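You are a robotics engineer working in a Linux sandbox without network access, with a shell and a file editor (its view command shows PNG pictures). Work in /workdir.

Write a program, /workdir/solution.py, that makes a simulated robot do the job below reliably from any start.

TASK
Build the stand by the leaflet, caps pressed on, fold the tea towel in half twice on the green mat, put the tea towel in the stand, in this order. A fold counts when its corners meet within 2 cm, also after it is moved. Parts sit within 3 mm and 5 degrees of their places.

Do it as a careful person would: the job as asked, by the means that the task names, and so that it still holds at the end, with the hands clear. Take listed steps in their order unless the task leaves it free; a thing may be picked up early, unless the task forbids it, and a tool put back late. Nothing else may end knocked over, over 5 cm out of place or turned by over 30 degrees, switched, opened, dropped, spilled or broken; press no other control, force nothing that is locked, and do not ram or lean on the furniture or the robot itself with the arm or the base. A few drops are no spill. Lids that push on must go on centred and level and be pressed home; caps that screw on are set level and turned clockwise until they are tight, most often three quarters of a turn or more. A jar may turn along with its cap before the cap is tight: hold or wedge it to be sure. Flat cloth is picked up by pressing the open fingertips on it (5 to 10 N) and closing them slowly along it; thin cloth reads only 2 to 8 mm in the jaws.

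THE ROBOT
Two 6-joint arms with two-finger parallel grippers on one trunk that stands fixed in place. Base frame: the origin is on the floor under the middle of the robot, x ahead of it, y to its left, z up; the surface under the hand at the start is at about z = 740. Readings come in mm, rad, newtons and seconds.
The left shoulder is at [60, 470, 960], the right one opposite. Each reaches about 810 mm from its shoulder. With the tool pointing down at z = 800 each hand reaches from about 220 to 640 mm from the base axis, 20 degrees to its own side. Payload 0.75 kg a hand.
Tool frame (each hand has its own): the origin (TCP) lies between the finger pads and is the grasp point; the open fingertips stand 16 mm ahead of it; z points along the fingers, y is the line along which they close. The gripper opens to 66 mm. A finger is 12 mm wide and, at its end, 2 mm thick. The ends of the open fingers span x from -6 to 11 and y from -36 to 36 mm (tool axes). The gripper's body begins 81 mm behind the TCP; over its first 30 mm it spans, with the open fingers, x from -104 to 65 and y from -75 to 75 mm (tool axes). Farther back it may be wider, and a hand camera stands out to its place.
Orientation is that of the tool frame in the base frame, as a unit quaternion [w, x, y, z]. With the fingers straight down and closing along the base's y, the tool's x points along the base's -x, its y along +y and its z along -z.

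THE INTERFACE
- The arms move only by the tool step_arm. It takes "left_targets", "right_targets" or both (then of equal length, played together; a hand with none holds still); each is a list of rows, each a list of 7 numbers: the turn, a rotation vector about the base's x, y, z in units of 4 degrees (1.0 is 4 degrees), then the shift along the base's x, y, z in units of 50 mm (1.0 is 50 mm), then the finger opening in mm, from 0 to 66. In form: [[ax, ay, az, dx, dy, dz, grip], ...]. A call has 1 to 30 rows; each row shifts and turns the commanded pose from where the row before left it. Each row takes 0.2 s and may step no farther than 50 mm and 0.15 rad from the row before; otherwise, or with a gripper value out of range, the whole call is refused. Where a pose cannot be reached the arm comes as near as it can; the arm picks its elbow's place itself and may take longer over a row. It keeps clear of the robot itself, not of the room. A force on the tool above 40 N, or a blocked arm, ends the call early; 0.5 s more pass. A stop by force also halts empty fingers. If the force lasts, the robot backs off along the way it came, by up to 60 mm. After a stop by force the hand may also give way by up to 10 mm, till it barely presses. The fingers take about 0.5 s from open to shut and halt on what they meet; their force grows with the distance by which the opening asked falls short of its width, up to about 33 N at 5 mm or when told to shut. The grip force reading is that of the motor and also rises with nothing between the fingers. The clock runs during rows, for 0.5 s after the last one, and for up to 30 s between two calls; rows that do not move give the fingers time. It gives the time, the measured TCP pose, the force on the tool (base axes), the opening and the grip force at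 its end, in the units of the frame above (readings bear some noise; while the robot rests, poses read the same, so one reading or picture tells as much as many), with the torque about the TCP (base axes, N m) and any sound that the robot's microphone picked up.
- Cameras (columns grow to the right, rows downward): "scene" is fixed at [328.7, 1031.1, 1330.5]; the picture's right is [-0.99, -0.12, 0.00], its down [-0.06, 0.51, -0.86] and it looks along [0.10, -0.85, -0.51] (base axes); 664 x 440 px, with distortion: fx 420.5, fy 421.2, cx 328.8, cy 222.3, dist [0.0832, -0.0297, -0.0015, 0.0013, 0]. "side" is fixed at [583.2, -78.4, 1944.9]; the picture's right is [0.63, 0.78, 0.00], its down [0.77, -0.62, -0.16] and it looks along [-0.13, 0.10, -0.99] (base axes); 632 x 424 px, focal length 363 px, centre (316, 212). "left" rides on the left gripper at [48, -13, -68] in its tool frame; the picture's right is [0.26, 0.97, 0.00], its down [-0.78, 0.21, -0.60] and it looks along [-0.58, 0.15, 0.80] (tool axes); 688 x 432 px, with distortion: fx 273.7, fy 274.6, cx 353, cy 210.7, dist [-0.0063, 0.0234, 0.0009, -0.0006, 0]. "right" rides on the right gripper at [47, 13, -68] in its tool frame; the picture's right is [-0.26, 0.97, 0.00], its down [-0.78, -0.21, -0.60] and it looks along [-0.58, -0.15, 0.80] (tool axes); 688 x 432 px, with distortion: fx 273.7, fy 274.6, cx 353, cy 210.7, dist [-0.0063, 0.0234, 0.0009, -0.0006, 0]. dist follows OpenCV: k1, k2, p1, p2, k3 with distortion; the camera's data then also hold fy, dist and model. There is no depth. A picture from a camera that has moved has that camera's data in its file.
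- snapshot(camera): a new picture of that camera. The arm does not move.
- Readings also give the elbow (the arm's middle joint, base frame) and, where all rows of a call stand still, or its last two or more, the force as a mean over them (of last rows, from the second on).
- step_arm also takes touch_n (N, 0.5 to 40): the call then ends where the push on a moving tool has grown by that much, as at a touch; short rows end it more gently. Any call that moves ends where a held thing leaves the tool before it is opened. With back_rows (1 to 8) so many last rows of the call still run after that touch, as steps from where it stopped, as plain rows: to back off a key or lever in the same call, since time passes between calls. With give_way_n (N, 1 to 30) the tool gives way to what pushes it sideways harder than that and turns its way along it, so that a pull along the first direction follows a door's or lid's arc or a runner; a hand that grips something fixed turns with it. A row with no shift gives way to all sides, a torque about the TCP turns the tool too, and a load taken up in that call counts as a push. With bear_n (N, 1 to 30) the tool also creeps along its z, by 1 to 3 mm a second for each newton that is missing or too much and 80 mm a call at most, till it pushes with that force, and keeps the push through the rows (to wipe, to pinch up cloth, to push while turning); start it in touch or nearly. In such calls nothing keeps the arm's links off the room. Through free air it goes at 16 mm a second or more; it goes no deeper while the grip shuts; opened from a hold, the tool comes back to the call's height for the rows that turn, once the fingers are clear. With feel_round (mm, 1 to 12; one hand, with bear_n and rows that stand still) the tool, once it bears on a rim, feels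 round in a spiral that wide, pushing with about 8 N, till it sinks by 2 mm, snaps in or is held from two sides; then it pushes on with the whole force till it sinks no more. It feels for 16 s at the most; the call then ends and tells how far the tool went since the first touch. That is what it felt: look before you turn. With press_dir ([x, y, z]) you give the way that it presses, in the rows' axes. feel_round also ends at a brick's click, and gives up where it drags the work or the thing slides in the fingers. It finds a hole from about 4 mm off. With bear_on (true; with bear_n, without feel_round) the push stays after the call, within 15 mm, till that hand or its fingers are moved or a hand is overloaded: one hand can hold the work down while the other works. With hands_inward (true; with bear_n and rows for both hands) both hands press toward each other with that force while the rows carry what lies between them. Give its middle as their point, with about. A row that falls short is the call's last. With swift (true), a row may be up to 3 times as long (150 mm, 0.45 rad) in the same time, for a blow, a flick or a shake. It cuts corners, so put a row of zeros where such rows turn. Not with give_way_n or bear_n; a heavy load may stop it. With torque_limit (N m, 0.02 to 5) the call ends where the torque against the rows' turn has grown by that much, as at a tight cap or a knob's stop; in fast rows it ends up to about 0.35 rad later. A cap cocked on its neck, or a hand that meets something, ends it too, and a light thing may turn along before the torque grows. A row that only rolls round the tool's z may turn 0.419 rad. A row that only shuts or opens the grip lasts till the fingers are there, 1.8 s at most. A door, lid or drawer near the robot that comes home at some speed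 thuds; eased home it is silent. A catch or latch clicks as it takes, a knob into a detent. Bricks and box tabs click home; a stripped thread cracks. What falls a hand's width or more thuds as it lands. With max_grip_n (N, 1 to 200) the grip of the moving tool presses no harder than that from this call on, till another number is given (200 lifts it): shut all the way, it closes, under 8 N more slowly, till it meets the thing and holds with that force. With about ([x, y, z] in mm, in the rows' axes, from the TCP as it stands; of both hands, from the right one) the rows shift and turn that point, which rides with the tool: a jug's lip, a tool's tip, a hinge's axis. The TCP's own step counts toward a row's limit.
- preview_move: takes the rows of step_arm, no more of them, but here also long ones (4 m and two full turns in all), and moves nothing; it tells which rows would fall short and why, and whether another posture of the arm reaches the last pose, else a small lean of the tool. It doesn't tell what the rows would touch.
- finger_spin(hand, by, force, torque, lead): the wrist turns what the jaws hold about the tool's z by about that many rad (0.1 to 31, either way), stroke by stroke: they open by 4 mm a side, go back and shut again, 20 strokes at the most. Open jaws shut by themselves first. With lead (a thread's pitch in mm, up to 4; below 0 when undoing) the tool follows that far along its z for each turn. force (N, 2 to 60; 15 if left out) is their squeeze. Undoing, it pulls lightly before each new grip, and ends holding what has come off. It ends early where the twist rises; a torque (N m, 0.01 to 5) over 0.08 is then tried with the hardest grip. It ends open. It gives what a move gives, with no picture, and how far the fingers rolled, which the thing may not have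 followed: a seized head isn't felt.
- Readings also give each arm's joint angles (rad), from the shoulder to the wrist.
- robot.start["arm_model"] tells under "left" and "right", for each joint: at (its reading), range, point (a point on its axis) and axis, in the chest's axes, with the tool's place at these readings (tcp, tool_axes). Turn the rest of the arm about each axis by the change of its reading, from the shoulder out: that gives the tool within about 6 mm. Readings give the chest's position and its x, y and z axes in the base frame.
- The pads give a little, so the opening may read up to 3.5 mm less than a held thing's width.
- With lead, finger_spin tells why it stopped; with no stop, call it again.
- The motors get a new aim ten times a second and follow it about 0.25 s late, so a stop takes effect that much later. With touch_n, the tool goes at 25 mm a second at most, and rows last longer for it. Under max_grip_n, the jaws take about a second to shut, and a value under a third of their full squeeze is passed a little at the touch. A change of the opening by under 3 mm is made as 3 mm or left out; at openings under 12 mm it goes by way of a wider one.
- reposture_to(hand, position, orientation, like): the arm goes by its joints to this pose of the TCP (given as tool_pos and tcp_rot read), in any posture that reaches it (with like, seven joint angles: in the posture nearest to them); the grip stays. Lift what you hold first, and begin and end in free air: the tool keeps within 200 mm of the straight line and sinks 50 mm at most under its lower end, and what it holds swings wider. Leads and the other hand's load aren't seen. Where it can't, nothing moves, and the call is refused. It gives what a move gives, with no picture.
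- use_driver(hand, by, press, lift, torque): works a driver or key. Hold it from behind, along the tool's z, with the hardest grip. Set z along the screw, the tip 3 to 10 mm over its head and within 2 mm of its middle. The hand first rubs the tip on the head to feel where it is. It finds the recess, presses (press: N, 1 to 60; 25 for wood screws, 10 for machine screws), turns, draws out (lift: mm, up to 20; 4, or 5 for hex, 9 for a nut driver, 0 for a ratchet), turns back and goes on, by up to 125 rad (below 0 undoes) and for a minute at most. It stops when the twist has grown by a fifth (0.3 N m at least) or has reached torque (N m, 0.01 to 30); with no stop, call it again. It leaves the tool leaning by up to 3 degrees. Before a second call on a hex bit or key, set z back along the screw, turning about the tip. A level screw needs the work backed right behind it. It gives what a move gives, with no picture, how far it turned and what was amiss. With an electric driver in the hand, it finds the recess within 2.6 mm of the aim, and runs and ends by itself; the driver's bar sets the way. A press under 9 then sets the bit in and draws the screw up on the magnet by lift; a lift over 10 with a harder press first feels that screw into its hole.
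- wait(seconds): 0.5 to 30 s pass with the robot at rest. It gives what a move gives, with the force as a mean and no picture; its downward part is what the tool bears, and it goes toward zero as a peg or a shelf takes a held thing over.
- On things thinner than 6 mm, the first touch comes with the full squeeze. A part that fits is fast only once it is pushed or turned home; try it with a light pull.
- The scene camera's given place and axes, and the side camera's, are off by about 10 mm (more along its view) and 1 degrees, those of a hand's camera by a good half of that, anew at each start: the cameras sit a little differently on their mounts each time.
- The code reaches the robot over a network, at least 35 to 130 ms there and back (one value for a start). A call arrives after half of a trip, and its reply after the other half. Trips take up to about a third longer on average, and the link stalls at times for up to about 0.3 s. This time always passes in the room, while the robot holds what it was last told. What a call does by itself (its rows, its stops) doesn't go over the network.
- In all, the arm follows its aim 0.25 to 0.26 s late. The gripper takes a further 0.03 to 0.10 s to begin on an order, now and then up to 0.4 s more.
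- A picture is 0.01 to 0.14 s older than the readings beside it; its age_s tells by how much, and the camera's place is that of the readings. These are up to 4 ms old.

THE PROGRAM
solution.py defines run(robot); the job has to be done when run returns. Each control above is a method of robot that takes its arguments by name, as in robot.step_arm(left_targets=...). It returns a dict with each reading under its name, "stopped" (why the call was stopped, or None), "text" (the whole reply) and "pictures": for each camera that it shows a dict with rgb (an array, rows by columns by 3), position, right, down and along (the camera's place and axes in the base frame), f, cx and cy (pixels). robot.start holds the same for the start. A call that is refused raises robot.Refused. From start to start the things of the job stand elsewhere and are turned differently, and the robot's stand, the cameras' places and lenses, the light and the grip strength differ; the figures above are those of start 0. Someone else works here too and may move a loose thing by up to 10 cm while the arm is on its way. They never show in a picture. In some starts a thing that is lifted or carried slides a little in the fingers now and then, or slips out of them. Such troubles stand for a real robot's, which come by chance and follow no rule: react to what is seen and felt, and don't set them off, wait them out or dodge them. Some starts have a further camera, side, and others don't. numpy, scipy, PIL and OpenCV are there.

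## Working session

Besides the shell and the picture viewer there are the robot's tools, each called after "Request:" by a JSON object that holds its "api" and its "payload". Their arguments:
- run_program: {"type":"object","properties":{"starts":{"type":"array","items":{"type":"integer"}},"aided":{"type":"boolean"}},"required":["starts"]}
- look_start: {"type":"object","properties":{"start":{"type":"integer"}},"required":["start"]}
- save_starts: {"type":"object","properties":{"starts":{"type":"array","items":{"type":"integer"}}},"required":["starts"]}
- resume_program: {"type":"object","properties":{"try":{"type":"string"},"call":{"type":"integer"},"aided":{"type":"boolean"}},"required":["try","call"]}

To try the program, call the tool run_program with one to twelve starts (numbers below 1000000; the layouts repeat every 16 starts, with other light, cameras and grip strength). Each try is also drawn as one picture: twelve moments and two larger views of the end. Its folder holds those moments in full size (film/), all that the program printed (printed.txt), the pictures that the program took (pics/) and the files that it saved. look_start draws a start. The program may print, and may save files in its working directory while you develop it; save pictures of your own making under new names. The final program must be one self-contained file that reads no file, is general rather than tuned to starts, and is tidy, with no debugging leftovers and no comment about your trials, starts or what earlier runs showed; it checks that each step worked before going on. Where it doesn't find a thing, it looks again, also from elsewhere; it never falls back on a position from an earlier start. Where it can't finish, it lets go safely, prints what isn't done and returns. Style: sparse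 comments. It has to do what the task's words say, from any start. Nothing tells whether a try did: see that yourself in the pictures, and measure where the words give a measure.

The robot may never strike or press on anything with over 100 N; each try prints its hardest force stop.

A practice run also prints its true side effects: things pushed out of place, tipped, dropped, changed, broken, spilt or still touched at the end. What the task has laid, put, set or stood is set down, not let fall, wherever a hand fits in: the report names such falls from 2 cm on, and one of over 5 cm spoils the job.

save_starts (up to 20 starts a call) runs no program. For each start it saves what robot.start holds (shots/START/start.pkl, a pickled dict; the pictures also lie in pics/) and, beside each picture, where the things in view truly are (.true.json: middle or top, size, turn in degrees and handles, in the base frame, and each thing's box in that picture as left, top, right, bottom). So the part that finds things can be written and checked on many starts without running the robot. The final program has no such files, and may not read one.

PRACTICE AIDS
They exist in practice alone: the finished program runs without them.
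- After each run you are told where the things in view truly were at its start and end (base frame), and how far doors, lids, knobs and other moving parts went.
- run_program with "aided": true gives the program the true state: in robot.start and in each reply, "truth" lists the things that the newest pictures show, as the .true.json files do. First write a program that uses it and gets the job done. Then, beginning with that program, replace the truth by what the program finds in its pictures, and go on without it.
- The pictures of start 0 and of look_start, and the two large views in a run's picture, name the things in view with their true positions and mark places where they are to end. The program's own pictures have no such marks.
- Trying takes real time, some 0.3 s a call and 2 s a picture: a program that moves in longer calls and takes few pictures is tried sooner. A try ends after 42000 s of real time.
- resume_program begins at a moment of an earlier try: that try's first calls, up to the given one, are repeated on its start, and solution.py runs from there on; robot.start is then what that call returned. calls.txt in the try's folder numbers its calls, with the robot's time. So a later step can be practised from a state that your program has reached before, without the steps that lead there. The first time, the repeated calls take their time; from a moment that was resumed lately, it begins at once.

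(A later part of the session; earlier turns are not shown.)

```bash
cd /workdir && cat src/f_hand.py; for s in 381 383; do grep -n -i "stop\|force" runs/168_start$s/calls.txt | head -5; done
```

```text
# ---------------------------------------------------------------- looking, taking and setting down

CAMERA_TURN = rad(14.5)
CLEAR = TABLE + 145


def leaned(arm, pose, pivot=None, margin=0.1):
    """The pose, leaned away from the shoulder about pivot just enough to be in reach."""
    pivot = pose[:3, 3] if pivot is None else pivot
    axis = toward(arm.natural_heading(pivot) - np.pi / 2)
    for angle in rad(np.arange(0, 60, 2.0)):
        option = frame(pivot, spin(axis * angle)) @ shifted(pose, -pivot)
        if arm.margin(option) > margin or arm.ik(option)[4] < JOINT_LOW[4] + margin:
            return option
    return pose


def view_pose(arm, target, heading, distance, slant=9.0, tilt=0.0):
    """The camera faces heading and sees target slant degrees below its picture's top, tilt degrees off the vertical."""
    pose = tool_pose(target, heading - arm.side * CAMERA_TURN)
    sight = rz(heading) @ ry(np.pi - rad(slant)) @ UP
    pose = shifted(pose, -distance * sight - pose[:3, :3] @ arm.mount[:3, 3])
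    pose = frame(target, spin(toward(heading - np.pi / 2) * rad(tilt - slant))) @ shifted(pose, -target)
    return leaned(arm, pose, target, 0.15)


def tip_pose(point, heading, pitch=0.0):
    """The tool with the lowest corner of its fingertips at point."""
    pose = tool_pose(point, heading, pitch)
    return shifted(pose, -pose[:3, :3] @ [8 * np.tanh(pitch * 8), 0, TIP])


def least_pitch(arm, point, heading, margin=0.12, most=40):
    for pitch in rad(np.arange(0, most + 1, 2.5)):
        if arm.margin(tip_pose(point, heading, pitch)) > margin:
            break
    return pitch


def handy(arm, point, heading):
    """heading or its opposite, whichever suits the wrist; it is biased toward the middle of the table."""
    best = arm.natural_heading(point) - 0.25 * arm.side
    return best + wrap(heading - best, np.pi)


class Hands(Rig):
    """Moves that serve every kind of part."""

    def travel(self, arm, *poses, height=CLEAR, opening=None):
        """Goes to the first pose over the given height, and on through the others."""
        start, end = arm.goal, poses[0]
        over = [leaned(arm, raised(pose, height - pose[2, 3]), margin=0.0) for pose in (start, end) if pose[2, 3] < height - 1]
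        if opening is not None and start[2, 3] < height - 1:
            self.move(arm, over.pop(0))
        arm.grip = arm.grip if opening is None else opening
        self.move(arm, *over, *poses)

    def rest(self, arm):
        self.travel(arm, tool_pose(arm.shoulder + [280, 0, 20], 0))

    def look(self, arm, target, heading, distance, slant=9.0, tilt=9.0):
        self.travel(arm, view_pose(arm, target, heading, distance, slant, tilt), opening=OPEN if arm.grip else None)
        return self.shoot(arm)

    def grasp(self, arm, pose, opening):
        """Comes down along the fingers and shuts them; returns the width held."""
        back = -pose[:3, 2]
        self.travel(arm, shifted(pose, 45 * back), shifted(pose, 22 * back), opening=opening)
        self.settle(arm, within=2.5, tries=2)
        self.lower(arm, pose)
        arm.taken = pose
        return self.jaws(arm, 0)

    def lower(self, arm, pose):
        """Comes down to pose, the last of the way by the readings."""
        self.move(arm, raised(pose, 5), speed=50)
        for _ in range(2):
            left = arm.pose[2, 3] - pose[2, 3]
            if left > 1.2:
                self.sink(arm, [raised(arm.goal, -min(left - 0.3, 7))], arm.aim - arm.reading_for(arm.goal), 4.0)

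    def let_go(self, arm, by=14.0):
        width = min(arm.opening + by, OPEN)
        if self.jaws(arm, width) < width - 4:
            self.jaws(arm, width, 3)
        arm.taken = None
        self.move(arm, leaned(arm, shifted(arm.goal, -30 * arm.goal[:3, 2]), margin=0.0), speed=100)

    def shove(self, arm, point, by):
        """Presses the open fingertips on a flat thing and slides it."""
        pose = leaned(arm, tip_pose(point, handy(arm, point, bearing(by))), point)
        self.travel(arm, raised(pose, 60), raised(pose, 20), opening=OPEN)
        self.move(arm, pose, speed=30)
        pose = raised(pose, max((arm.pose - pose)[2, 3] - 1, 0))
        self.move_together({arm: [pose] * 3}, speed=0, push={arm: -6 * UP})
        self.move_together({arm: [shifted(pose, by)]}, speed=40, push={arm: -6 * UP})
        self.move(arm, raised(arm.pose, 60), speed=80)

    def free_hands(self):
        """Puts back what the hands hold and takes them out of the way."""
        for arm in sorted(self.arms, key=lambda arm: arm.taken is not None):
            if arm.taken is not None and self.jaws(arm, 0) > 4:
                self.travel(arm, raised(arm.taken, 20))
                self.lower(arm, arm.taken)
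            elif arm.grip < 1 < arm.opening:
                self.lay_down(arm)
            if arm.grip < 1:
                self.let_go(arm)
            self.rest(arm)

    def lay_down(self, arm):
        """Lowers held cloth until the fingertips are at the table or touch something, and opens wide."""
        with contextlib.suppress(Trouble):
            self.follow({arm: [leaned(arm, raised(arm.goal, TABLE + TIP + 10 - arm.goal[2, 3]))]}, 40, touch_n=12)
        self.let_go(arm, OPEN)

    def sink(self, arm, poses, bias, step):
        """Goes through poses in short rows, with the offset of the aim that home_in has found."""
        rows = []
        for a, b in zip([arm.goal] + poses, poses):
            count = int(norm((b - a)[:3, 3]) / step) + 1
            rows += [arm.reading_for(blend(a, b, (k + 1) / count)) + bias for k in range(count)]
        arm.goal = poses[-1]
        return self.send({arm: rows + rows[-1:]})

    def press(self, arm, forces, floor):
        """Pushes straight down with each force in turn, until the tool is down to floor or something snaps in."""
        bias, snaps = arm.aim - arm.reading_for(arm.goal), self.snaps
        for force in forces:
            arm.goal = frame(at_height(arm.goal[:3, 3], arm.pose[2, 3]), arm.goal[:3, :3])
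            if arm.goal[2, 3] < floor or self.snaps > snaps:
                break
            q = arm.reading_for(arm.goal)
            aim = q + bias + GIVE * arm.torques(q, -force * UP)
            stopped = self.send({arm: [(arm.aim + aim) / 2, aim, aim]})
            say('   press', force, (arm.pose - arm.goal)[:3, 3], deg(turn_of(arm.pose @ inverse(arm.goal))), arm.force)  #dev
            if stopped:
                break
```

```bash
cd /workdir && sed -n 1,215p src/g_build.py | grep -v "#dev"
```

```text
# ---------------------------------------------------------------- building the stand

MIDDLE, ROOMY = np.array([[430.0, 0.0, CLOTH], [390.0, -30.0, CLOTH + 2]])
ACROSS = rz(np.pi / 2)
LEAFLET = [(LONG, frame([0, -DOWEL_Y, 0])), (LONG, frame([0, DOWEL_Y, 0])),
           (SHORT, frame([DOWEL_X, 0, 11], ACROSS)), (SHORT, frame([-DOWEL_X, 0, 11], ACROSS)),
           (LONG, frame([0, -DOWEL_Y, 22])), (LONG, frame([0, DOWEL_Y, 22])),
           (SHORT, frame([DOWEL_X, 0, 33], ACROSS)), (SHORT, frame([-DOWEL_X, 0, 33], ACROSS)),
           (BOARD, frame([DOWEL_X, 0, 44], ACROSS))]
CAP_SEATS = np.array([[-DOWEL_X, y, SLATS_TOP + CAP_HEIGHT / 2] for y in (-DOWEL_Y, DOWEL_Y)])
CARRY = {'left': TABLE + 50, 'right': BASE + WOOD_TOP + 22}
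LEFT_VIEWS = ((300, 420, 5), (410, 330, 5), (520, 430, 5), (640, 350, 12), (750, 400, 25))
RIGHT_VIEWS = ((250, -430, 8), (330, -430, 5), (500, -380, 5))
LEFT_SIDE, RIGHT_SIDE, BOTH_SIDES = ((200, 60), (900, 780)), ((180, -780), (820, -100)), ((180, -780), (900, 780))
FLAT_VIEWS, ROUND_VIEWS = ((190, 9, 9), (250, 9, 20), (330, 22, 15)), ((250, 14, 28), (250, 14, 4), (250, 14, -20))
TIPPED_VIEWS = (230, 9, 35), (260, 9, 28), (200, 9, 8), (230, 9, -20)
EDGE_GRIP = np.array([-45.0, -7.0, SIGN_TOP / 2])
PECKS = np.array([[0, 0, 0], [0, 0, 0], [0, 2, 0], [0, -2, 0], [-2, 0, 0], [2, 0, 0]])


def spine(bar, pose):
    return apply(pose, np.linspace(*bar.holes, 40)[2:-2])


def side_lean(arm, pose):
    """How far the hand has to lean across a slat at pose to reach it."""
    grip = leaned(arm, tool_pose(pose[:3, 3] + TIP * UP, bearing(pose[:, 0])), pose[:3, 3], margin=0.03)
    return np.arcsin(abs(grip[2, 1]))


def rake_pose(arm, point, heading):
    return tip_pose(point + 3 * UP, heading, least_pitch(arm, point + 3 * UP, heading, 0.08, 45))


def is_stray(pose, merit):
    return pose[1, 3] < 130 and merit > 0.62


def holds_on_edge(arm):
    return arm.opening < (SLAT_HEIGHT + SLAT_WIDTH) / 2 - 1


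class Builder(Hands):
    """Puts the stand together. The left hand passes the parts to the right one by laying them on the mat."""

    def __init__(self, robot):
        super().__init__(robot)
        self.mat = self.swap = self.stand = self.board = None
        self.slats, self.caps, self.refuted, self.built, self.capped = [], [], [], [], []
        self.troubled, self.misses = False, 0

    def prepare(self):
        shots = []
        for arm in self.arms:
            self.resync(arm, tool_pose(arm.shoulder + [260, 0, 40], 0))
        for arm in self.arms:
            for pose in calibration_poses(arm, MIDDLE):
                self.move(arm, pose)
                shots.append(self.shoot(arm))
            self.rest(arm)
        if calibrate(self.arms, shots, MIDDLE) > 1:
            raise Trouble('the hand cameras could not be calibrated')
        self.mat = find_mat(shots)
        self.swap = np.array([self.mat[0, 3] - 154, 0.3 * self.mat[1, 3], TABLE])

    def survey(self, arm, views):
        return [self.look(arm, np.array([x, y, TRAY]), 0, 370, 10, tilt) for x, y, tilt in views]

    def sweep(self, arm):
        """Pictures of where things that slip out of that hand may land."""
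        lanes = [130] if arm is self.left else [-110, self.stand[1, 3] - 60]
        return self.survey(arm, [(x, y, 8) for y in lanes for x in (590, 420, 250)])

    def loose_slats(self, shots, low, high):
        """The slats in a region, without the built ones and what only looks like a slat along them."""
        def is_built(bar, pose, merit):
            ends = [apply(inverse(self.stand @ spot) @ pose, bar.holes)[:, 1] for kind, spot in self.built if kind is bar]
            return any(np.abs(aside).max() < (6 if merit > 0.65 else 26) and np.ptp(aside) < 12 for aside in ends)

        return [slat for slat in find_slats(shots, low, high) if norm((slat[1] - self.stand)[:2, 3]) > 170 or not is_built(*slat)]

    def survey_parts(self):
        """Finds the loose slats and caps; after a trouble they may lie anywhere."""
        shots, region = self.survey(self.left, LEFT_VIEWS), BOTH_SIDES if self.troubled else LEFT_SIDE
        for arm in self.arms if self.troubled else ():
            shots += self.sweep(arm)
            self.rest(arm)
        self.slats = self.loose_slats(shots, *region)
        fitted = [apply(spot, points) for bar, spot in self.built for points in bar.shape.corners]
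        shots = [shot.without(fitted + [seat + points for seat in CAP_SEATS for points in CAP], self.stand) for shot in shots]
        self.caps = find_caps(shots, *region)
        return shots

    def tipped_slat(self, bar, shots):
        """A slat of that kind that lies on its edge, as (arm, bar, pose), if too few lie flat and there is one."""
        flat = [slat for slat in self.slats if slat[2] > max(0.7, 0.8 * self.slats[0][2])]
        if sum(part[0] is bar for part in flat + self.built) < 4:
            guesses = distinct(flat + [guess for shot in shots for guess in tipped_guesses(shot, TIPPED[bar])])
            guesses = [pose for kind, pose, _ in guesses if kind.tipped]
            for guess in sorted(guesses, key=lambda pose: sum(lies_along(bar, pose, other, 14) for other in self.refuted))[:5]:
                arm = self.nearer_arm(guess[:3, 3])
                try:
                    return arm, TIPPED[bar], self.measure(arm, TIPPED[bar], guess)
                except Trouble:
                    self.refuted.append(guess)
                    self.rest(arm)
        return None

    def nearer_arm(self, spot):
        return self.left if spot[1] > -20 else self.right

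    def survey_stand(self):
        shots = self.survey(self.right, RIGHT_VIEWS[0 if self.built else 1:])
        pose, reds = find_stand(shots, self.mat, self.blocks(), *RIGHT_SIDE)
        if reds < 0.3:
            raise Trouble('the base of the stand was not found')
        self.stand = pose
        return shots

    def blocks(self):
        return [np.sort(apply(spot, block), axis=0) for bar, spot in self.built for block in bar.shape.blocks]

    def stand_shape(self):
        """Only the base and its dowels tell the exact pose; the parts on it have play."""
        return stand_shape(screens=self.blocks() + [(seat - 11, seat + 11) for seat in self.capped])

    def measure_stand(self, bar=None, held=None):
        """Brings the stand's pose up to date from two close views."""
        for surveyed in (False, True):
            ahead = bearing(self.stand[:, 0])
            shots = [self.look(self.right, apply(self.stand, spot), ahead + turn, 270, 12, tilt)
                     for spot, turn, tilt in (([-100, 60, 0], -0.2, 16), ([100, -60, 0], 1.5, 18))]
            if bar:
                shots = [shot.without(bar.shape.corners, shot.tool @ held) for shot in shots]
            shape, with_parts = self.stand_shape(), stand_shape(self.blocks())
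            guesses = [search(form, self.stand, shots, np.array([6, 6, 0, 0, 0, 2])) for form in (shape, with_parts)]
            fits = [fit(shape, guess, shots, np.array([3, 3, 1, 0.1, 0.1, 1])) for guess in [self.stand] + guesses]
            pose, support = max(fits, key=lambda option: option[1])
            if support > (0.45 if surveyed or norm((pose - self.stand)[:2, 3]) < 3 else 0.6):
                self.stand = pose
                return shots
            self.survey_stand()
        raise Trouble('the stand was not found')

    def check_stand(self, bar, held):
        """One more look at the stand, with the hand turned as it is for a long slat."""
        shot = self.look(self.right, apply(self.stand, [-100, 60, 0]), bearing(self.stand[:, 0]) - 0.2, 230, 12, 16)
        shot = shot.without(bar.shape.corners, shot.tool @ held)
        pose, support = fit(self.stand_shape(), self.stand, [shot], np.array([1, 1, 0.1, 0.05, 0.05, 0.3]))
        if support < 0.5 or norm((pose - self.stand)[:2, 3]) > 2:
            self.measure_stand(bar, held)
        elif bar is LONG:
            self.stand = pose

    def measure(self, arm, bar, guess):
        """The pose of the bar that lies nearest to guess."""
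        for _ in range(3):
            centre, shots, pose, merit = apply(guess, [0, 0, SLAT_HEIGHT]), [], guess, 0
            for view in TIPPED_VIEWS if bar.tipped else FLAT_VIEWS:
                shots.append(self.look(arm, centre, handy(arm, centre, bearing(guess[:, 1])), *view))
                if bar is BOARD:
                    found = [find_board(shots[-1], guess)]
                elif bar.tipped:
                    found = [find_tipped(shots[-1], bar, guess)]
                else:
                    found = [slat[1:] for slat in self.loose_slats(shots, centre[:2] - 220, centre[:2] + 220) if slat[0] is bar]
                found = [option for option in found if norm(option[0][:2, 3] - centre[:2]) < 130]
                nearest = min(found or [(guess, 0)], key=lambda option: norm(option[0][:2, 3] - centre[:2]))
                pose, merit = nearest if nearest[1] > merit else (pose, merit)
                if merit > (0.55 if bar is BOARD else 0.7):
                    break
            if merit < 0.45:
                break
            if norm(pose[:2, 3] - centre[:2]) < 20:
                return pose
            guess = pose
        raise Trouble(f'a {bar.name} is not where it was')

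    def take(self, arm, bar, pose):
        """Grips a bar in its middle; returns its pose in the hand."""
        tips = apply(pose, [0, 0, SIGN_GRIP if bar is BOARD else 3.5])
        grip = tool_pose(tips + TIP * UP, handy(arm, tips, bearing(pose[:, 0])))
        grip = leaned(arm, grip, tips, margin=0.03)
        grip = raised(grip, 6 * np.abs(grip[2, :2]).sum())
        width = self.grasp(arm, grip, 22 + 40 * abs(pose[2, 1]) if bar is BOARD else 38 if bar.tipped else 32)
        if not (4.5 < width < 9.5 if bar is BOARD else 7.5 < width < 19.5):
            self.let_go(arm)
            raise Trouble(f'the {arm.name} hand missed a {bar.name}')
        return squared(inverse(arm.pose) @ pose)

    def put(self, arm, held, pose, height, *by_way_of, wider=14.0):
        """Sets the held thing down at pose, carrying it at the given height."""
        tool = pose @ inverse(held)
        self.travel(arm, *by_way_of, raised(tool, height - pose[2, 3]), raised(tool, 20), height=height + (tool - pose)[2, 3])
        self.lower(arm, tool)
        self.let_go(arm, wider)

    def lay_on_swap(self, arm, held):
        """A tipped slat is set down where the hand has room to lean, so far that it settles on its face."""
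        pose = frame(ROOMY if holds_on_edge(arm) else self.swap, rz(np.sign(held[0, 0]) * arm.side * np.pi / 2))
        place = frame(ROOMY + [12, 0, 7], ry(-rad(46)) @ pose[:3, :3]) if holds_on_edge(arm) else pose
        x, y, _ = arm.goal[:3, 3]
        clear_of_leaflet = frame([min(x, self.mat[0, 3] + 20), y, CARRY[arm.name] + held[2, 3]], arm.goal[:3, :3])
        self.put(arm, held, place, CARRY[arm.name], *[clear_of_leaflet] * (arm is self.left))
        return pose

    def park_board(self, lift):
```

```bash
cd /workdir && ls runs/170_start379; grep -n "def keep" -A8 dev/devtools.py; grep -n "^def \|^from\|^import" dev/lib.py
```

```text
calls.txt
film
film.png
log.pkl
log.txt
pics
printed.txt
solution.py
state_40.pkl
1:import sys,glob,types,pickle,numpy as np,cv2
5:from sol import *
7:def start(s): return pickle.load(open(f'/workdir/shots/{s%16}/start.pkl','rb'))
8:def rundir(r): return glob.glob(f'/workdir/runs/{r}')[0] if '/' not in r else r
9:def records(r,kind=None):
23:def tints(r):
33:def shots(r,tag=None,tint=True):
44:def grid(ims,fn='/workdir/view/a.png',cols=2,scale=1,labels=None):
53:def dots(im,uv,c=(0,255,0),r=1):
56:def truth_things(s):
62:def overlay(s,things):
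73:def peeks(r,cam='scene',box=None): 
76:def draw_fit(im,shape,pose,s):
82:def xyy(p): return np.r_[p[:3,3],deg(bearing(p[:3,0]))]
83:def ortho(s,c,half,cell=0.33,z=741.,gain=True):
88:def towel_of(s):
91:def raw_records(r):
96:def shot_of(e):
```

```bash
cd /workdir && sed -n 215,300p src/g_build.py | grep -v "#dev"; cd dev; python3 - <<'E'
from lib import *
np.set_printoptions(precision=1,suppress=True,linewidth=200)
A=Arm('right',start(379))
for e in raw_records('170_start379'):
    if e[0]=='step' and 70<=e[1]<=90:
        for n,aim,read,f,m,mf,sl in e[2]:
            if n=='right': print(e[1],n,A.fk(aim)[:3,3],A.fk(read)[:3,3],deg(aim-read),f,m)
            else: print(e[1],n,f)
E
grep -a "^PEEK" ../runs/170_start379/log.txt | cut -c1-100 | head -5; ls ../runs/170_start379/pics | grep -v json | sed -n 28,45p | tr '\n' ' '; grep -a "^TAKE right price" ../runs/1[67]*/log.txt | cut -c1-100 | tail -20
```

```text
    def park_board(self, lift):
        """Eases the price board up by lift and takes it out between the dowels to a bare spot of the table."""
        arm, shots = self.right, self.survey_stand()
        pose = self.measure(arm, BOARD, self.stand @ frame(axes=ACROSS) if self.board is None else self.board)
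        footprint = [[x, y, 0] for x in range(-120, 121, 10) for y in (-20, 0, 20)]
        spots = [raised(self.stand @ frame([x, y, 0]), TABLE - BASE) for x, y in ((0, -190), (40, -190), (80, -190), (0, -170))]
        spot = max(spots, key=lambda spot: min(share_of(WOOD, apply(spot, footprint), shots), 0.95))
        held = self.take(arm, BOARD, pose)
        spot = spot if held[0, 0] < 0 else spot @ HALF_TURN
        between = np.abs(apply(inverse(self.stand) @ pose, BOARD.holes)[:, 0]).max() < 70
        height = BASE + 12 if between else CARRY[arm.name]
        gate = at_height(spots[0][:3, 3], height + held[2, 3])
        try:
            self.move(arm, raised(arm.goal, lift), speed=8)
            self.put(arm, held, spot, height, *(frame(gate, tool[:3, :3]) for tool in (arm.goal, spot @ inverse(held))))
        finally:
            self.board = frame(self.ground(arm.goal[:3, 3]), rz(bearing((arm.goal @ held)[:, 0])))
        self.measure_stand()

    def ground(self, point):
        """The point of the base or the table under a point."""
        return at_height(point, BASE if (np.abs(apply(inverse(self.stand), point)[:2]) < [143, 113]).all() else TABLE)

    def locate_board(self):
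        """The pose of the price board, wherever and however it lies; its y points up rather than down."""
        arm = self.right
        for strip in black_strips(self.sweep(arm), self.stand)[:3]:
            for _ in range(3):
                middle = strip[:3, 3]
                shots = [self.look(arm, middle, handy(arm, middle, bearing(strip[:, 1])), *view) for view in ROUND_VIEWS]
                pose, merit = board_pose(shots, self.stand, strip)
                strip = frame(apply(pose, SIGN_TOP / 2 * UP), rz(bearing(pose[:, 0])))
                if merit < 0.45 or not TABLE - 5 < strip[2, 3] < BASE + 90:
                    break
                if norm((strip[:3, 3] - middle)[:2]) < 20:
                    return pose if pose[2, 1] > 0 else pose @ HALF_TURN
        raise Trouble('the price board was not found')

    def stand_board_up(self):
        """Finds the price board after a trouble and sees to it that it stands on a level spot."""
        arm = self.right
        for _ in range(3):
            pose = self.locate_board()
            if pose[2, 2] > 0.98 and abs(pose[2, 0]) < 0.04 and pose[2, 3] < BASE + 20:
                self.board = frame(self.ground(pose[:3, 3]), rz(bearing(pose[:, 0])))
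                return
            if pose[2, 2] > 0.7:
                held = self.take(arm, BOARD, pose)
                self.board = frame(self.swap, rz(-np.sign(held[0, 0]) * np.pi / 2))
                self.put(arm, held, self.board, CARRY['right'] + 25)
                return
            pose = frame(apply(pose, SIGN_TOP / 2 * UP), axes_along(pose[:3, 0]) @ rx(np.pi / 2)) @ frame(-SIGN_TOP / 2 * UP)
            foot, top = (self.walled(apply(pose, [[-45, 0, z] for z in lane])) for lane in ((-5, -20), (58, 73)))
            if foot == top or apply(pose, EDGE_GRIP)[2] > BASE + SLATS_TOP - 2:
                break
            self.shove(arm, apply(pose, [0, 3, 30]), (foot - top) * 35 * pose[:3, 2])
        self.turn_board(pose)

    def walled(self, points):
        """1 if one of the points lies over a wall of the stand, else 0."""
        outside = (np.abs(apply(inverse(self.stand), points)[:, :2]) - [DOWEL_X, DOWEL_Y]).max(1)
        return int(np.abs(outside).min() < 14)

    def turn_board(self, pose):
        """The right hand holds the fallen price board up by its edges for the left one to take by its faces."""
        left, right = self.arms
        tips = apply(pose, EDGE_GRIP)
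        tips[2] = max(tips[2], self.ground(tips)[2] + 1.5)
        if not 47 < self.grasp(right, leaned(right, tip_pose(tips, handy(right, tips, bearing(pose[:, 0]))), tips), OPEN) < 56:
            self.let_go(right)
            raise Trouble('the right hand missed the fallen price board')
        aloft = frame(ROOMY + 160 * UP, rz(np.pi - 0.4) @ rx(np.pi / 4)) @ frame([0, SLAT_WIDTH / 2, -SLAT_HEIGHT / 2])
        grip = tip_pose(SIGN_GRIP * UP, np.pi)
        tool = aloft @ grip
        self.travel(right, aloft @ inverse(pose) @ right.pose)
        self.travel(left, shifted(tool, -90 * tool[:3, 2]), opening=40)
        self.move(left, tool, speed=50)
        self.settle(left, right, within=1.5)
        if not 4.5 < self.jaws(left, 0) < 11:
            self.let_go(left, OPEN)
            raise Trouble('the left hand missed the price board')
        self.let_go(right)
        self.rest(right)
71 right [ 468.7 -305.3  901. ] [ 463.8 -309.1  886.1] [ 0.1 -1.5 -0.6  0.2 -0.2 -0.1] [ 2.3 -0.3 -2.3] [-0.   0.1  0. ]
72 right [ 446.  -305.6  821.1] [ 444.8 -308.1  818.6] [ 0.1 -0.1 -0.4  0.4  0.2 -0.6] [ 0.7 -0.3  2.3] [ 0.   0.  -0.1]
73 right [ 445.8 -305.2  803.9] [ 443.8 -308.   800.8] [ 0.1 -0.2 -0.4  0.5  0.1 -0.6] [-0.3 -0.1  1.7] [-0.  -0.  -0.1]
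74 right [ 445.8 -305.2  800.7] [ 444.3 -307.6  797.4] [ 0.1 -0.3 -0.3  0.5  0.2 -0.5] [0.7 0.3 1.2] [-0.   0.1 -0. ]
75 right [ 445.8 -305.2  800.7] [ 444.2 -307.6  797.2] [ 0.1 -0.3 -0.4  0.5  0.2 -0.5] [-1.1  0.1  3.1] [ 0.   0.  -0.1]
76 right [ 452.9 -302.6  838.6] [ 444.7 -307.7  821.6] [ 0.1 -1.7 -1.   0.3  0.2  0.1] [-1.2 -0.1 -3.2] [ 0.  -0.1  0. ]
77 right [ 440.1 -501.3  806.3] [ 440.7 -502.1  808.4] [ 0.1  0.   0.5  0.1 -0.9  0.8] [-0.3  1.  14.2] [-0.1  0.6  0.1]
78 right [ 440.1 -500.9  791.1] [ 441.3 -502.   808.4] [-0.   2.2  0.7  0.2 -2.8  0.6] [-1.3  0.3  5.7] [-0.  -0.1 -0. ]
81 left [-0.2  0.1 -2.1]
82 right [ 445.4 -502.2  815.3] [ 441.2 -501.8  808.6] [-0.  -0.8 -0.3  0.  -0.  -0. ] [-0.5  0.6  1.8] [-0.  -0.1 -0. ]
83 right [ 445.6 -304.8  819. ] [ 445.6 -307.6  820.3] [ 0.2  0.1  0.2  0.4 -0.7 -0.6] [-2.9 -2.  12.6] [-0.1  0.1 -0.2]
84 right [ 445.5 -304.5  803.9] [ 447.7 -307.6  821. ] [ 0.3  2.   0.7  0.5 -2.6 -0.5] [-1.9 -0.9  0.7] [ 0.  -0.1 -0. ]
87 right [ 349.9 -434.3 1055.1] [ 347.9 -433.9 1044.5] [-0.1 -1.  -1.1 -0.   0.1  0.6] [ 0.3 -0.4 -2.1] [ 0.1 -0.1  0.1]
89 right [ 517.4 -374.7 1051.3] [ 515.4 -377.7 1042.3] [ 0.2 -0.2 -1.5  0.3  0.4  0.2] [-6.  -1.4 -1.8] [ 0.  -0.1  0.1]
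PEEK 61 towel [[274,176,741],[357,-210,762],[628,-169,741],[547,223,741]] gaps [273,47,0] [271,41,-2
PEEK 80 trouble [[274,173,741],[358,-208,765],[627,-173,741],[547,221,741]] gaps [273,48,0] [269,35,
PEEK 86 trouble [[274,173,741],[358,-208,765],[627,-173,741],[547,221,741]] gaps [273,48,0] [269,35,
PEEK 105 towel [[274,173,741],[358,-208,765],[627,-173,741],[547,221,741]] gaps [273,48,0] [269,35,-
PEEK 137 trouble [[274,173,741],[358,-208,765],[627,-173,741],[547,221,741]] gaps [273,48,0] [269,35
069_right.png 071_right.png 073_right.png 076_scene.png 082_right.png 084_right.png 087_right.png 099_scene.png 106_scene.png 108_right.png 110_right.png 113_left.png 115_left.png 117_left.png 121_right.png 123_right.png 125_right.png 127_scene.png ../runs/165_start377/log.txt:TAKE right price board 7.0 [-1.36 -1.41 46.99] [-0.  0.]
../runs/165_start377/log.txt:TAKE right price board 7.0 [-0.98 -1.61 47.27] [-0.  0.]
../runs/169_start378/log.txt:TAKE right price board 7.0 [-1.1  -1.61 46.96] [-0.  0.]
../runs/169_start380/log.txt:TAKE right price board 6.8 [-0.48 -2.91 45.97] [-0.  0.]
../runs/169_start381/log.txt:TAKE right price board 7.0 [ 0.79 -1.91 47.63] [-0.  0.]
../runs/169_start382/log.txt:TAKE right price board 7.0 [ 0.49 -0.48 46.94] [-0.  0.]
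../runs/169_start383/log.txt:TAKE right price board 7.1 [-1.44 -1.81 46.78] [-0.  0.]
../runs/169_start384/log.txt:TAKE right price board 7.0 [-0.82 -1.61 47.33] [-0.  0.]
../runs/169_start387/log.txt:TAKE right price board 6.9 [-0.82 -1.09 46.04] [-0.  0.]
../runs/169_start388/log.txt:TAKE right price board 6.9 [-1.65 -0.79 46.96] [-0.  0.]
../runs/169_start389/log.txt:TAKE right price board 7.0 [-0.1  -2.09 46.97] [-0.  0.]
../runs/170_start378/log.txt:TAKE right price board 7.0 [-0.43 -1.15 46.61] [-0.  0.]
../runs/170_start379/log.txt:TAKE right price board 6.8 [-0.93 -2.1  46.87] [-0.  0.]
../runs/170_start380/log.txt:TAKE right price board 6.8 [-1.5  -1.84 47.27] [-0.  0.]
../runs/170_start381/log.txt:TAKE right price board 7.0 [-0.42 -0.91 46.71] [-0.  0.]
../runs/170_start384/log.txt:TAKE right price board 7.0 [-1.09 -1.53 47.15] [-0.  0.]
../runs/170_start385/log.txt:TAKE right price board 7.0 [ 0.04 -1.44 46.75] [-0.  0.]
../runs/170_start386/log.txt:TAKE right price board 7.0 [ 0.73 -0.02 47.72] [-0.  0.]
../runs/170_start387/log.txt:TAKE right price board 6.9 [-2.06 -0.97 46.  ] [-0.  0.]
../runs/170_start389/log.txt:TAKE right price board 7.0 [ 0.15 -1.62 46.28] [-0.  0.]
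```

```bash
cd /workdir/dev; python3 - <<'E'
from lib import *
d='/workdir/runs/170_start379/pics/'
ims=[cv2.imread(d+n)[...,::-1] for n in ('087_right.png','108_right.png','110_right.png')]
sc=[cv2.resize(cv2.imread(d+n)[90:230,330:553,::-1],(688,432),interpolation=cv2.INTER_CUBIC) for n in ('076_scene.png','099_scene.png','106_scene.png')]
grid(ims+sc,cols=3,scale=0.75)
E
grep -n "SIGN_GRIP *[,=]\|SIGN_TOP *[,=]" ../src/*.py | head -3
```

```text
../src/e_find.py:8:CAP_HEIGHT, SIGN_TOP, SIGN_GRIP, SLATS_TOP = 19.0, 53.0, 31.0, 44.0
```

View /workdir/view/a.png

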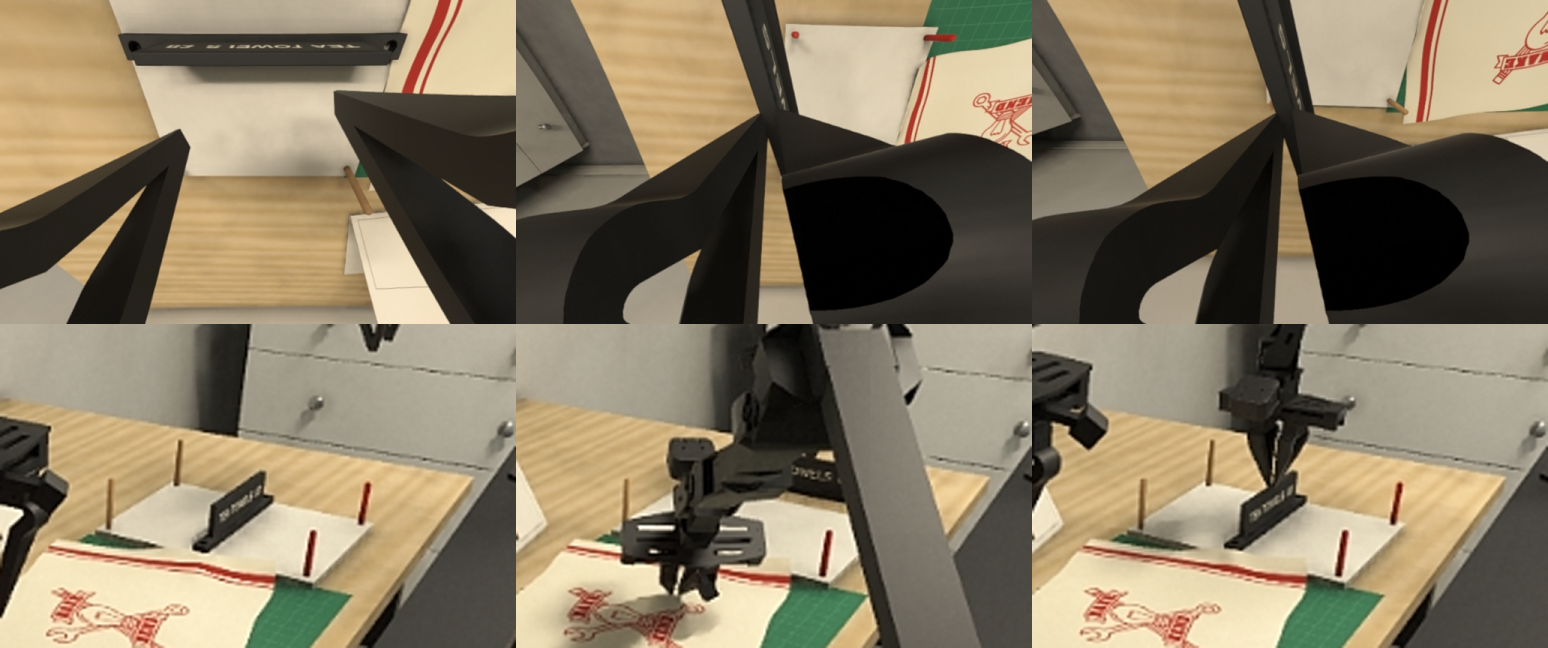

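```bash
cd /workdir; grep -a "^BOARD\|TROUBLE\|SHOVE\|STOP" runs/170_start379/log.txt | cut -c1-95 | sed -n 7,60p; echo; grep -a "^BOARD" runs/1[4-6]*/log.txt | grep "price board" | awk -F']' '{print $3}' | awk '{printf "%.2f ", $1}'; echo; grep -n "taken" src/*.py | cut -c1-140; grep -n "def black_strips" -A48 src/e_find.py | cut -d- -f2- | grep -v "#dev"
```

```text
   STOP stopped in row 6 (right hand): the held thing left the tool; the commanded pose is now 
TROUBLE 136 a move was stopped: stopped in row 6 (right hand): the held thing left the tool; th
BOARD [ 663.13 -768.89  764.61] 0.99 [ 0.18 -0.47  0.86] -0.015391672 [{'name': 'price board', 
BOARD [ 195.88 -142.85  731.42] -90.49 [-0.04  0.98  0.17] 0.4548465 [{'name': 'price board', '
BOARD [ 178.88 -230.11  765.57] -77.42 [-0.43  0.84  0.33] 0.3522328 [{'name': 'price board', '
TROUBLE 194 the price board was not found | clear_base stand_board_up locate_board
BOARD [ 580.39 -750.66  741.52] -3.56 [ 0.26  0.33 -0.9 ] -0.07126012 [{'name': 'price board', 
BOARD [187.45 -86.97 761.13] -82.11 [-0.21  0.87  0.44] 0.33695805 [{'name': 'price board', 'ce
BOARD [ 172.83 -238.41  786.6 ] -83.27 [-0.25  0.8   0.54] 0.32506493 [{'name': 'price board', 
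TROUBLE 250 the price board was not found | clear_base stand_board_up locate_board
BOARD [ 578.81 -751.89  752.04] -4.71 [ 0.4   0.33 -0.85] -0.0631348 [{'name': 'price board', '
BOARD [ 175.99 -216.96  778.48] -87.4 [-0.1   0.83  0.54] 0.3308074 [{'name': 'price board', 'c
BOARD [ 196.68 -120.84  762.29] -84.06 [-0.19 -0.88 -0.42] 0.34587488 [{'name': 'price board', 
TROUBLE 305 the price board was not found | clear_base stand_board_up locate_board
BOARD [ 578.25 -753.79  743.51] -3.54 [ 0.15  0.38 -0.91] -0.0781766 [{'name': 'price board', '
BOARD [ 182.86 -211.48  760.04] -82.68 [-0.25  0.87  0.43] 0.3596082 [{'name': 'price board', '
BOARD [ 196.69 -136.96  733.41] -90.09 [-0.03  0.92  0.38] 0.46044984 [{'name': 'price board', 
TROUBLE 361 the price board was not found | clear_base stand_board_up locate_board
BOARD [ 644.02 -785.07  738.62] -17.14 [-0.56 -0.74 -0.39] -0.0078044594 [{'name': 'price board
BOARD [186.54 -89.66 764.39] -82.0 [-0.19  0.9   0.39] 0.3360523 [{'name': 'price board', 'cent
BOARD [ 178.23 -237.71  772.15] -78.33 [-0.39  0.81  0.42] 0.34777725 [{'name': 'price board', 
TROUBLE 416 the price board was not found | clear_base stand_board_up locate_board
BOARD [ 615.06 -770.93  715.94] 9.74 [-0.7  -0.61  0.38] -0.1768239 [{'name': 'price board', 'c
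BOARD [ 198.45 -107.07  739.23] -90.01 [-0.01  0.99  0.17] 0.4512823 [{'name': 'price board', '
BOARD [173.42 -53.19 797.13] -69.33 [-0.44 -0.9   0.03] 0.2832358 [{'name': 'price board', 'cen
BOARD [ 175.94 -215.54  775.82] -86.81 [-0.12  0.87  0.47] 0.3325944 [{'name': 'price board', '
TROUBLE 478 the price board was not found | clear_base stand_board_up locate_board

0.33 0.34 0.39 0.35 0.36 0.36 0.35 0.37 0.36 0.88 0.88 0.12 0.13 0.14 0.86 0.85 0.79 0.80 0.62 0.65 0.72 0.88 0.81 0.18 0.13 0.27 0.19 0.14 0.19 0.17 0.14 0.25 0.25 0.16 0.15 0.23 0.15 0.20 0.23 0.15 0.21 0.86 0.80 0.81 0.07 0.18 0.17 0.09 0.19 0.25 0.68 0.24 0.08 0.09 0.17 0.10 0.18 0.24 0.08 0.02 0.41 0.48 0.70 0.38 0.47 0.43 0.38 0.72 0.34 0.83 0.40 0.32 0.28 0.40 0.34 0.23 0.36 0.20 0.20 0.80 0.83 0.85 0.78 0.94 0.85 0.88 0.86 0.87 0.09 0.24 0.19 0.23 0.77 0.36 0.14 0.27 0.16 0.91 0.93 0.92 -0.09 0.91 0.27 0.92 0.91 0.28 0.91 0.93 -0.04 0.92 0.93 
src/b_arm.py:25:        self.grip, self.taken = OPEN, None
src/f_hand.py:73:        arm.taken = pose
src/f_hand.py:88:        arm.taken = None
src/f_hand.py:103:        for arm in sorted(self.arms, key=lambda arm: arm.taken is not None):
src/f_hand.py:104:            if arm.taken is not None and self.jaws(arm, 0) > 4:
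src/f_hand.py:105:                self.travel(arm, raised(arm.taken, 20))
src/f_hand.py:106:                self.lower(arm, arm.taken)
src/g_build.py:455:                self.put(self.right, held, self.right.taken @ held, CARRY['right'])
214:def black_strips(shots, stand):
    """The middles and directions of the black patches that are most like the price board, best first."""
    chart, kept = Chart((180, -780), (760, 220), 4.0), []
    strips = [best_rectangle(chart, lookup(blackness(shot, stand), chart.pixels(shot, BASE + 25)), 100, half, 20, 5.0)
              for shot in shots for half in (12, 28)]
    for strip, _ in sorted(strips, key=lambda option: -option[1]):
        if all(norm((strip - other)[:2, 3]) > 60 for other in kept):
            kept.append(raised(strip, BASE + 25))
    return kept


def board_pose(shots, stand, strip):
    """The pose near strip in which the price board, however it lies, covers the most black, and the merit of what it covers."""
    def covered(middle):
        pose = middle @ frame(-SIGN_TOP / 2 * UP)
        return np.concatenate([merit[shot.cover(BOARD.shape.corners, pose) > 0] for shot, merit in zip(shots, merits)])

    rng, merits, options = np.random.default_rng(0), [blackness(shot, stand) for shot in shots], []
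    for roll in (0, 95, -95):
        best = [strip @ frame(axes=rx(rad(roll)))] * 6
        for scale in np.geomspace(10, 0.5, 20):
            trials = best + [nudge(middle, rng.normal(0, scale, 6) * [2, 1, 1, 1.5, 0.7, 0.7]) for middle in best * 12]
            best = sorted(trials, key=lambda middle: -covered(middle).sum())[:6]
        options.append(best[0])
    middle = max(options, key=lambda option: covered(option).sum())
    return middle @ frame(-SIGN_TOP / 2 * UP), covered(middle).mean()


def squared(held):
    """The pose in the hand that the pads give a bar: midway between them and parallel to them."""
    along, across = unit(held[:3, 0] * [1, 0, 1]), np.sign(held[1, 1]) * np.array([0, 1, 0])
    return frame(held[:3, 3] * [1, 0, 1], np.c_[along, across, np.cross(along, across)])


def pivoted(held, angle):
    pads = np.array([1.0, 0.0, 11.0])
    return frame(pads, ry(angle)) @ shifted(held, -pads)


def pivot_by_edges(shot, bar, held):
    fits = [fit(Shape([bar.block]), shot.tool @ pivoted(held, rad(angle)), [shot], np.array([0.01, 0.3, 0.01, 0.01, 5, 0.3]))
            for angle in (-6, -3, 0, 3, 6)]
    return turn_of(inverse(shot.tool) @ max(fits, key=lambda option: option[1])[0] @ inverse(held))[1]


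def pivot_by_hole(shot, bar, held, near):
    angles = near + rad(np.arange(-3.5, 3.5, 0.04))
    lanes = [[-np.sign(held[0, 0]) * (bar.span / 2 + x), np.sign(held[1, 1]) * y, SLAT_HEIGHT]
```

```bash
cd /workdir; grep -a -A400 "TROUBLE 478" runs/170_start379/log.txt | grep -av "shot\|PEEK\|settle" | cut -c1-150 | head -24; grep -ah "^INSIDE" runs/16[0-9]*/log.txt | awk -F']' '{print $2}' | awk '{printf "%.2f\n", $3}' | sort -n | head -12 | tr '\n' ' '; grep -n "class StandView" -A32 src/e_find.py | cut -d- -f2-; sed -n 440,462p src/g_build.py
```

```text
TROUBLE 478 the price board was not found | clear_base stand_board_up locate_board
INSIDE [ 59.71 185.14] 94.0 95.96 0.34 [-47. 244. 152. 265. -32. 105. 166. 126.]
   drag [  3.24 -12.07   0.  ]
   drag [ 3.93 -5.25  0.  ]
INSIDE [ 56.81 182.04] 100.0 101.96 0.35 [-56. 230. 140. 271. -27.  93. 169. 134.]
   drag [ -0.2  -11.19   0.  ]
   drag [ 0.55 -3.95  0.  ]
INSIDE [ 56.81 182.04] 100.0 101.96 0.35 [-56. 230. 140. 271. -27.  93. 169. 134.]
   drag [ 0.56 -9.48  0.  ]
   drag [ 1.17 -5.58  0.  ]
INSIDE [ 59.81 182.14] 98.0 99.96 0.34 [-51. 234. 146. 268. -27.  96. 170. 130.]
   drag [ -4.87 -21.36   0.  ]
   drag [-1.67 -4.58  0.  ]
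Traceback (most recent call last):
  File "solution.py", line 2710, in run
    job.trial()
    ~~~~~~~~~^^
  File "solution.py", line 2689, in trial
    self.tidy()
    ~~~~~~~~~^^
  File "solution.py", line 2568, in tidy
    raise Trouble('the towel does not lie clear of the walls')
<run_path>.Trouble: the towel does not lie clear of the walls

0.53 0.57 0.64 0.65 0.67 0.71 0.74 0.76 0.77 0.78 0.78 0.78 470:class StandView(ClothView):
    """Cloth in the stand, whose floor is pale too, but greyer."""

    level = BASE + 1.0

    def __init__(self, shots, mat, stand):
        super().__init__(shots, mat)
        self.region = stand[:2, 3] - 210, stand[:2, 3] + 210
        for shot in shots:
            _, green, blue = (np.log(cv2.GaussianBlur(channel, (0, 0), 1)) for channel in shot.tinted())
            floor = shot.cover([list(itertools.product((-118, 0, 118), (-88, 88), [0]))], stand) > 0
            dim = np.percentile(green, 97) - green
            grey = (shot.colours == PALE) & (green - blue < np.maximum(0.085, 0.073 + 0.06 * dim))
            # Glare has no colour; it goes with what it joins without an edge.
            glare = grey & (dim < 0.12)
            printed = cv2.dilate((floor & (shot.colours == RED)).astype(np.uint8), np.ones((11, 11))) > 0
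            seeds = np.select([glare & printed, glare | (shot.clear == 0), grey], [2, 0, 1], 2).astype(np.int32)
            grey &= cv2.watershed(shot.smooth.astype(np.uint8), seeds) == 1
            shot.colours[grey | ~floor & np.isin(shot.colours, (WOOD, DARK))] = GREEN
            return False
        self.move(arm, level, speed=60)
        self.let_go(arm)
        raise Trouble(f'a {bar.name} sticks on its dowels')

    def fetch_and_mount(self, bar, spot):
        self.misses = 0
        if bar is BOARD and self.troubled:
            self.stand_board_up()
        guess = self.board if bar is BOARD else self.pass_slat(bar)
        for _ in range(10):
            held, before = self.take_to_mount(bar, guess)
            if self.mount(bar, spot, held, before):
                return
            if bar is BOARD:
                self.put(self.right, held, self.right.taken @ held, CARRY['right'])
            else:
                guess = self.lay_on_swap(self.right, held)
            self.measure_stand()
        raise Trouble(f'a {bar.name} does not go on its dowels')

    def sits(self, bar, spot, felt):
        """Whether the pictures show the bar at its spot; they have to show it more clearly if it was not felt to seat."""
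```

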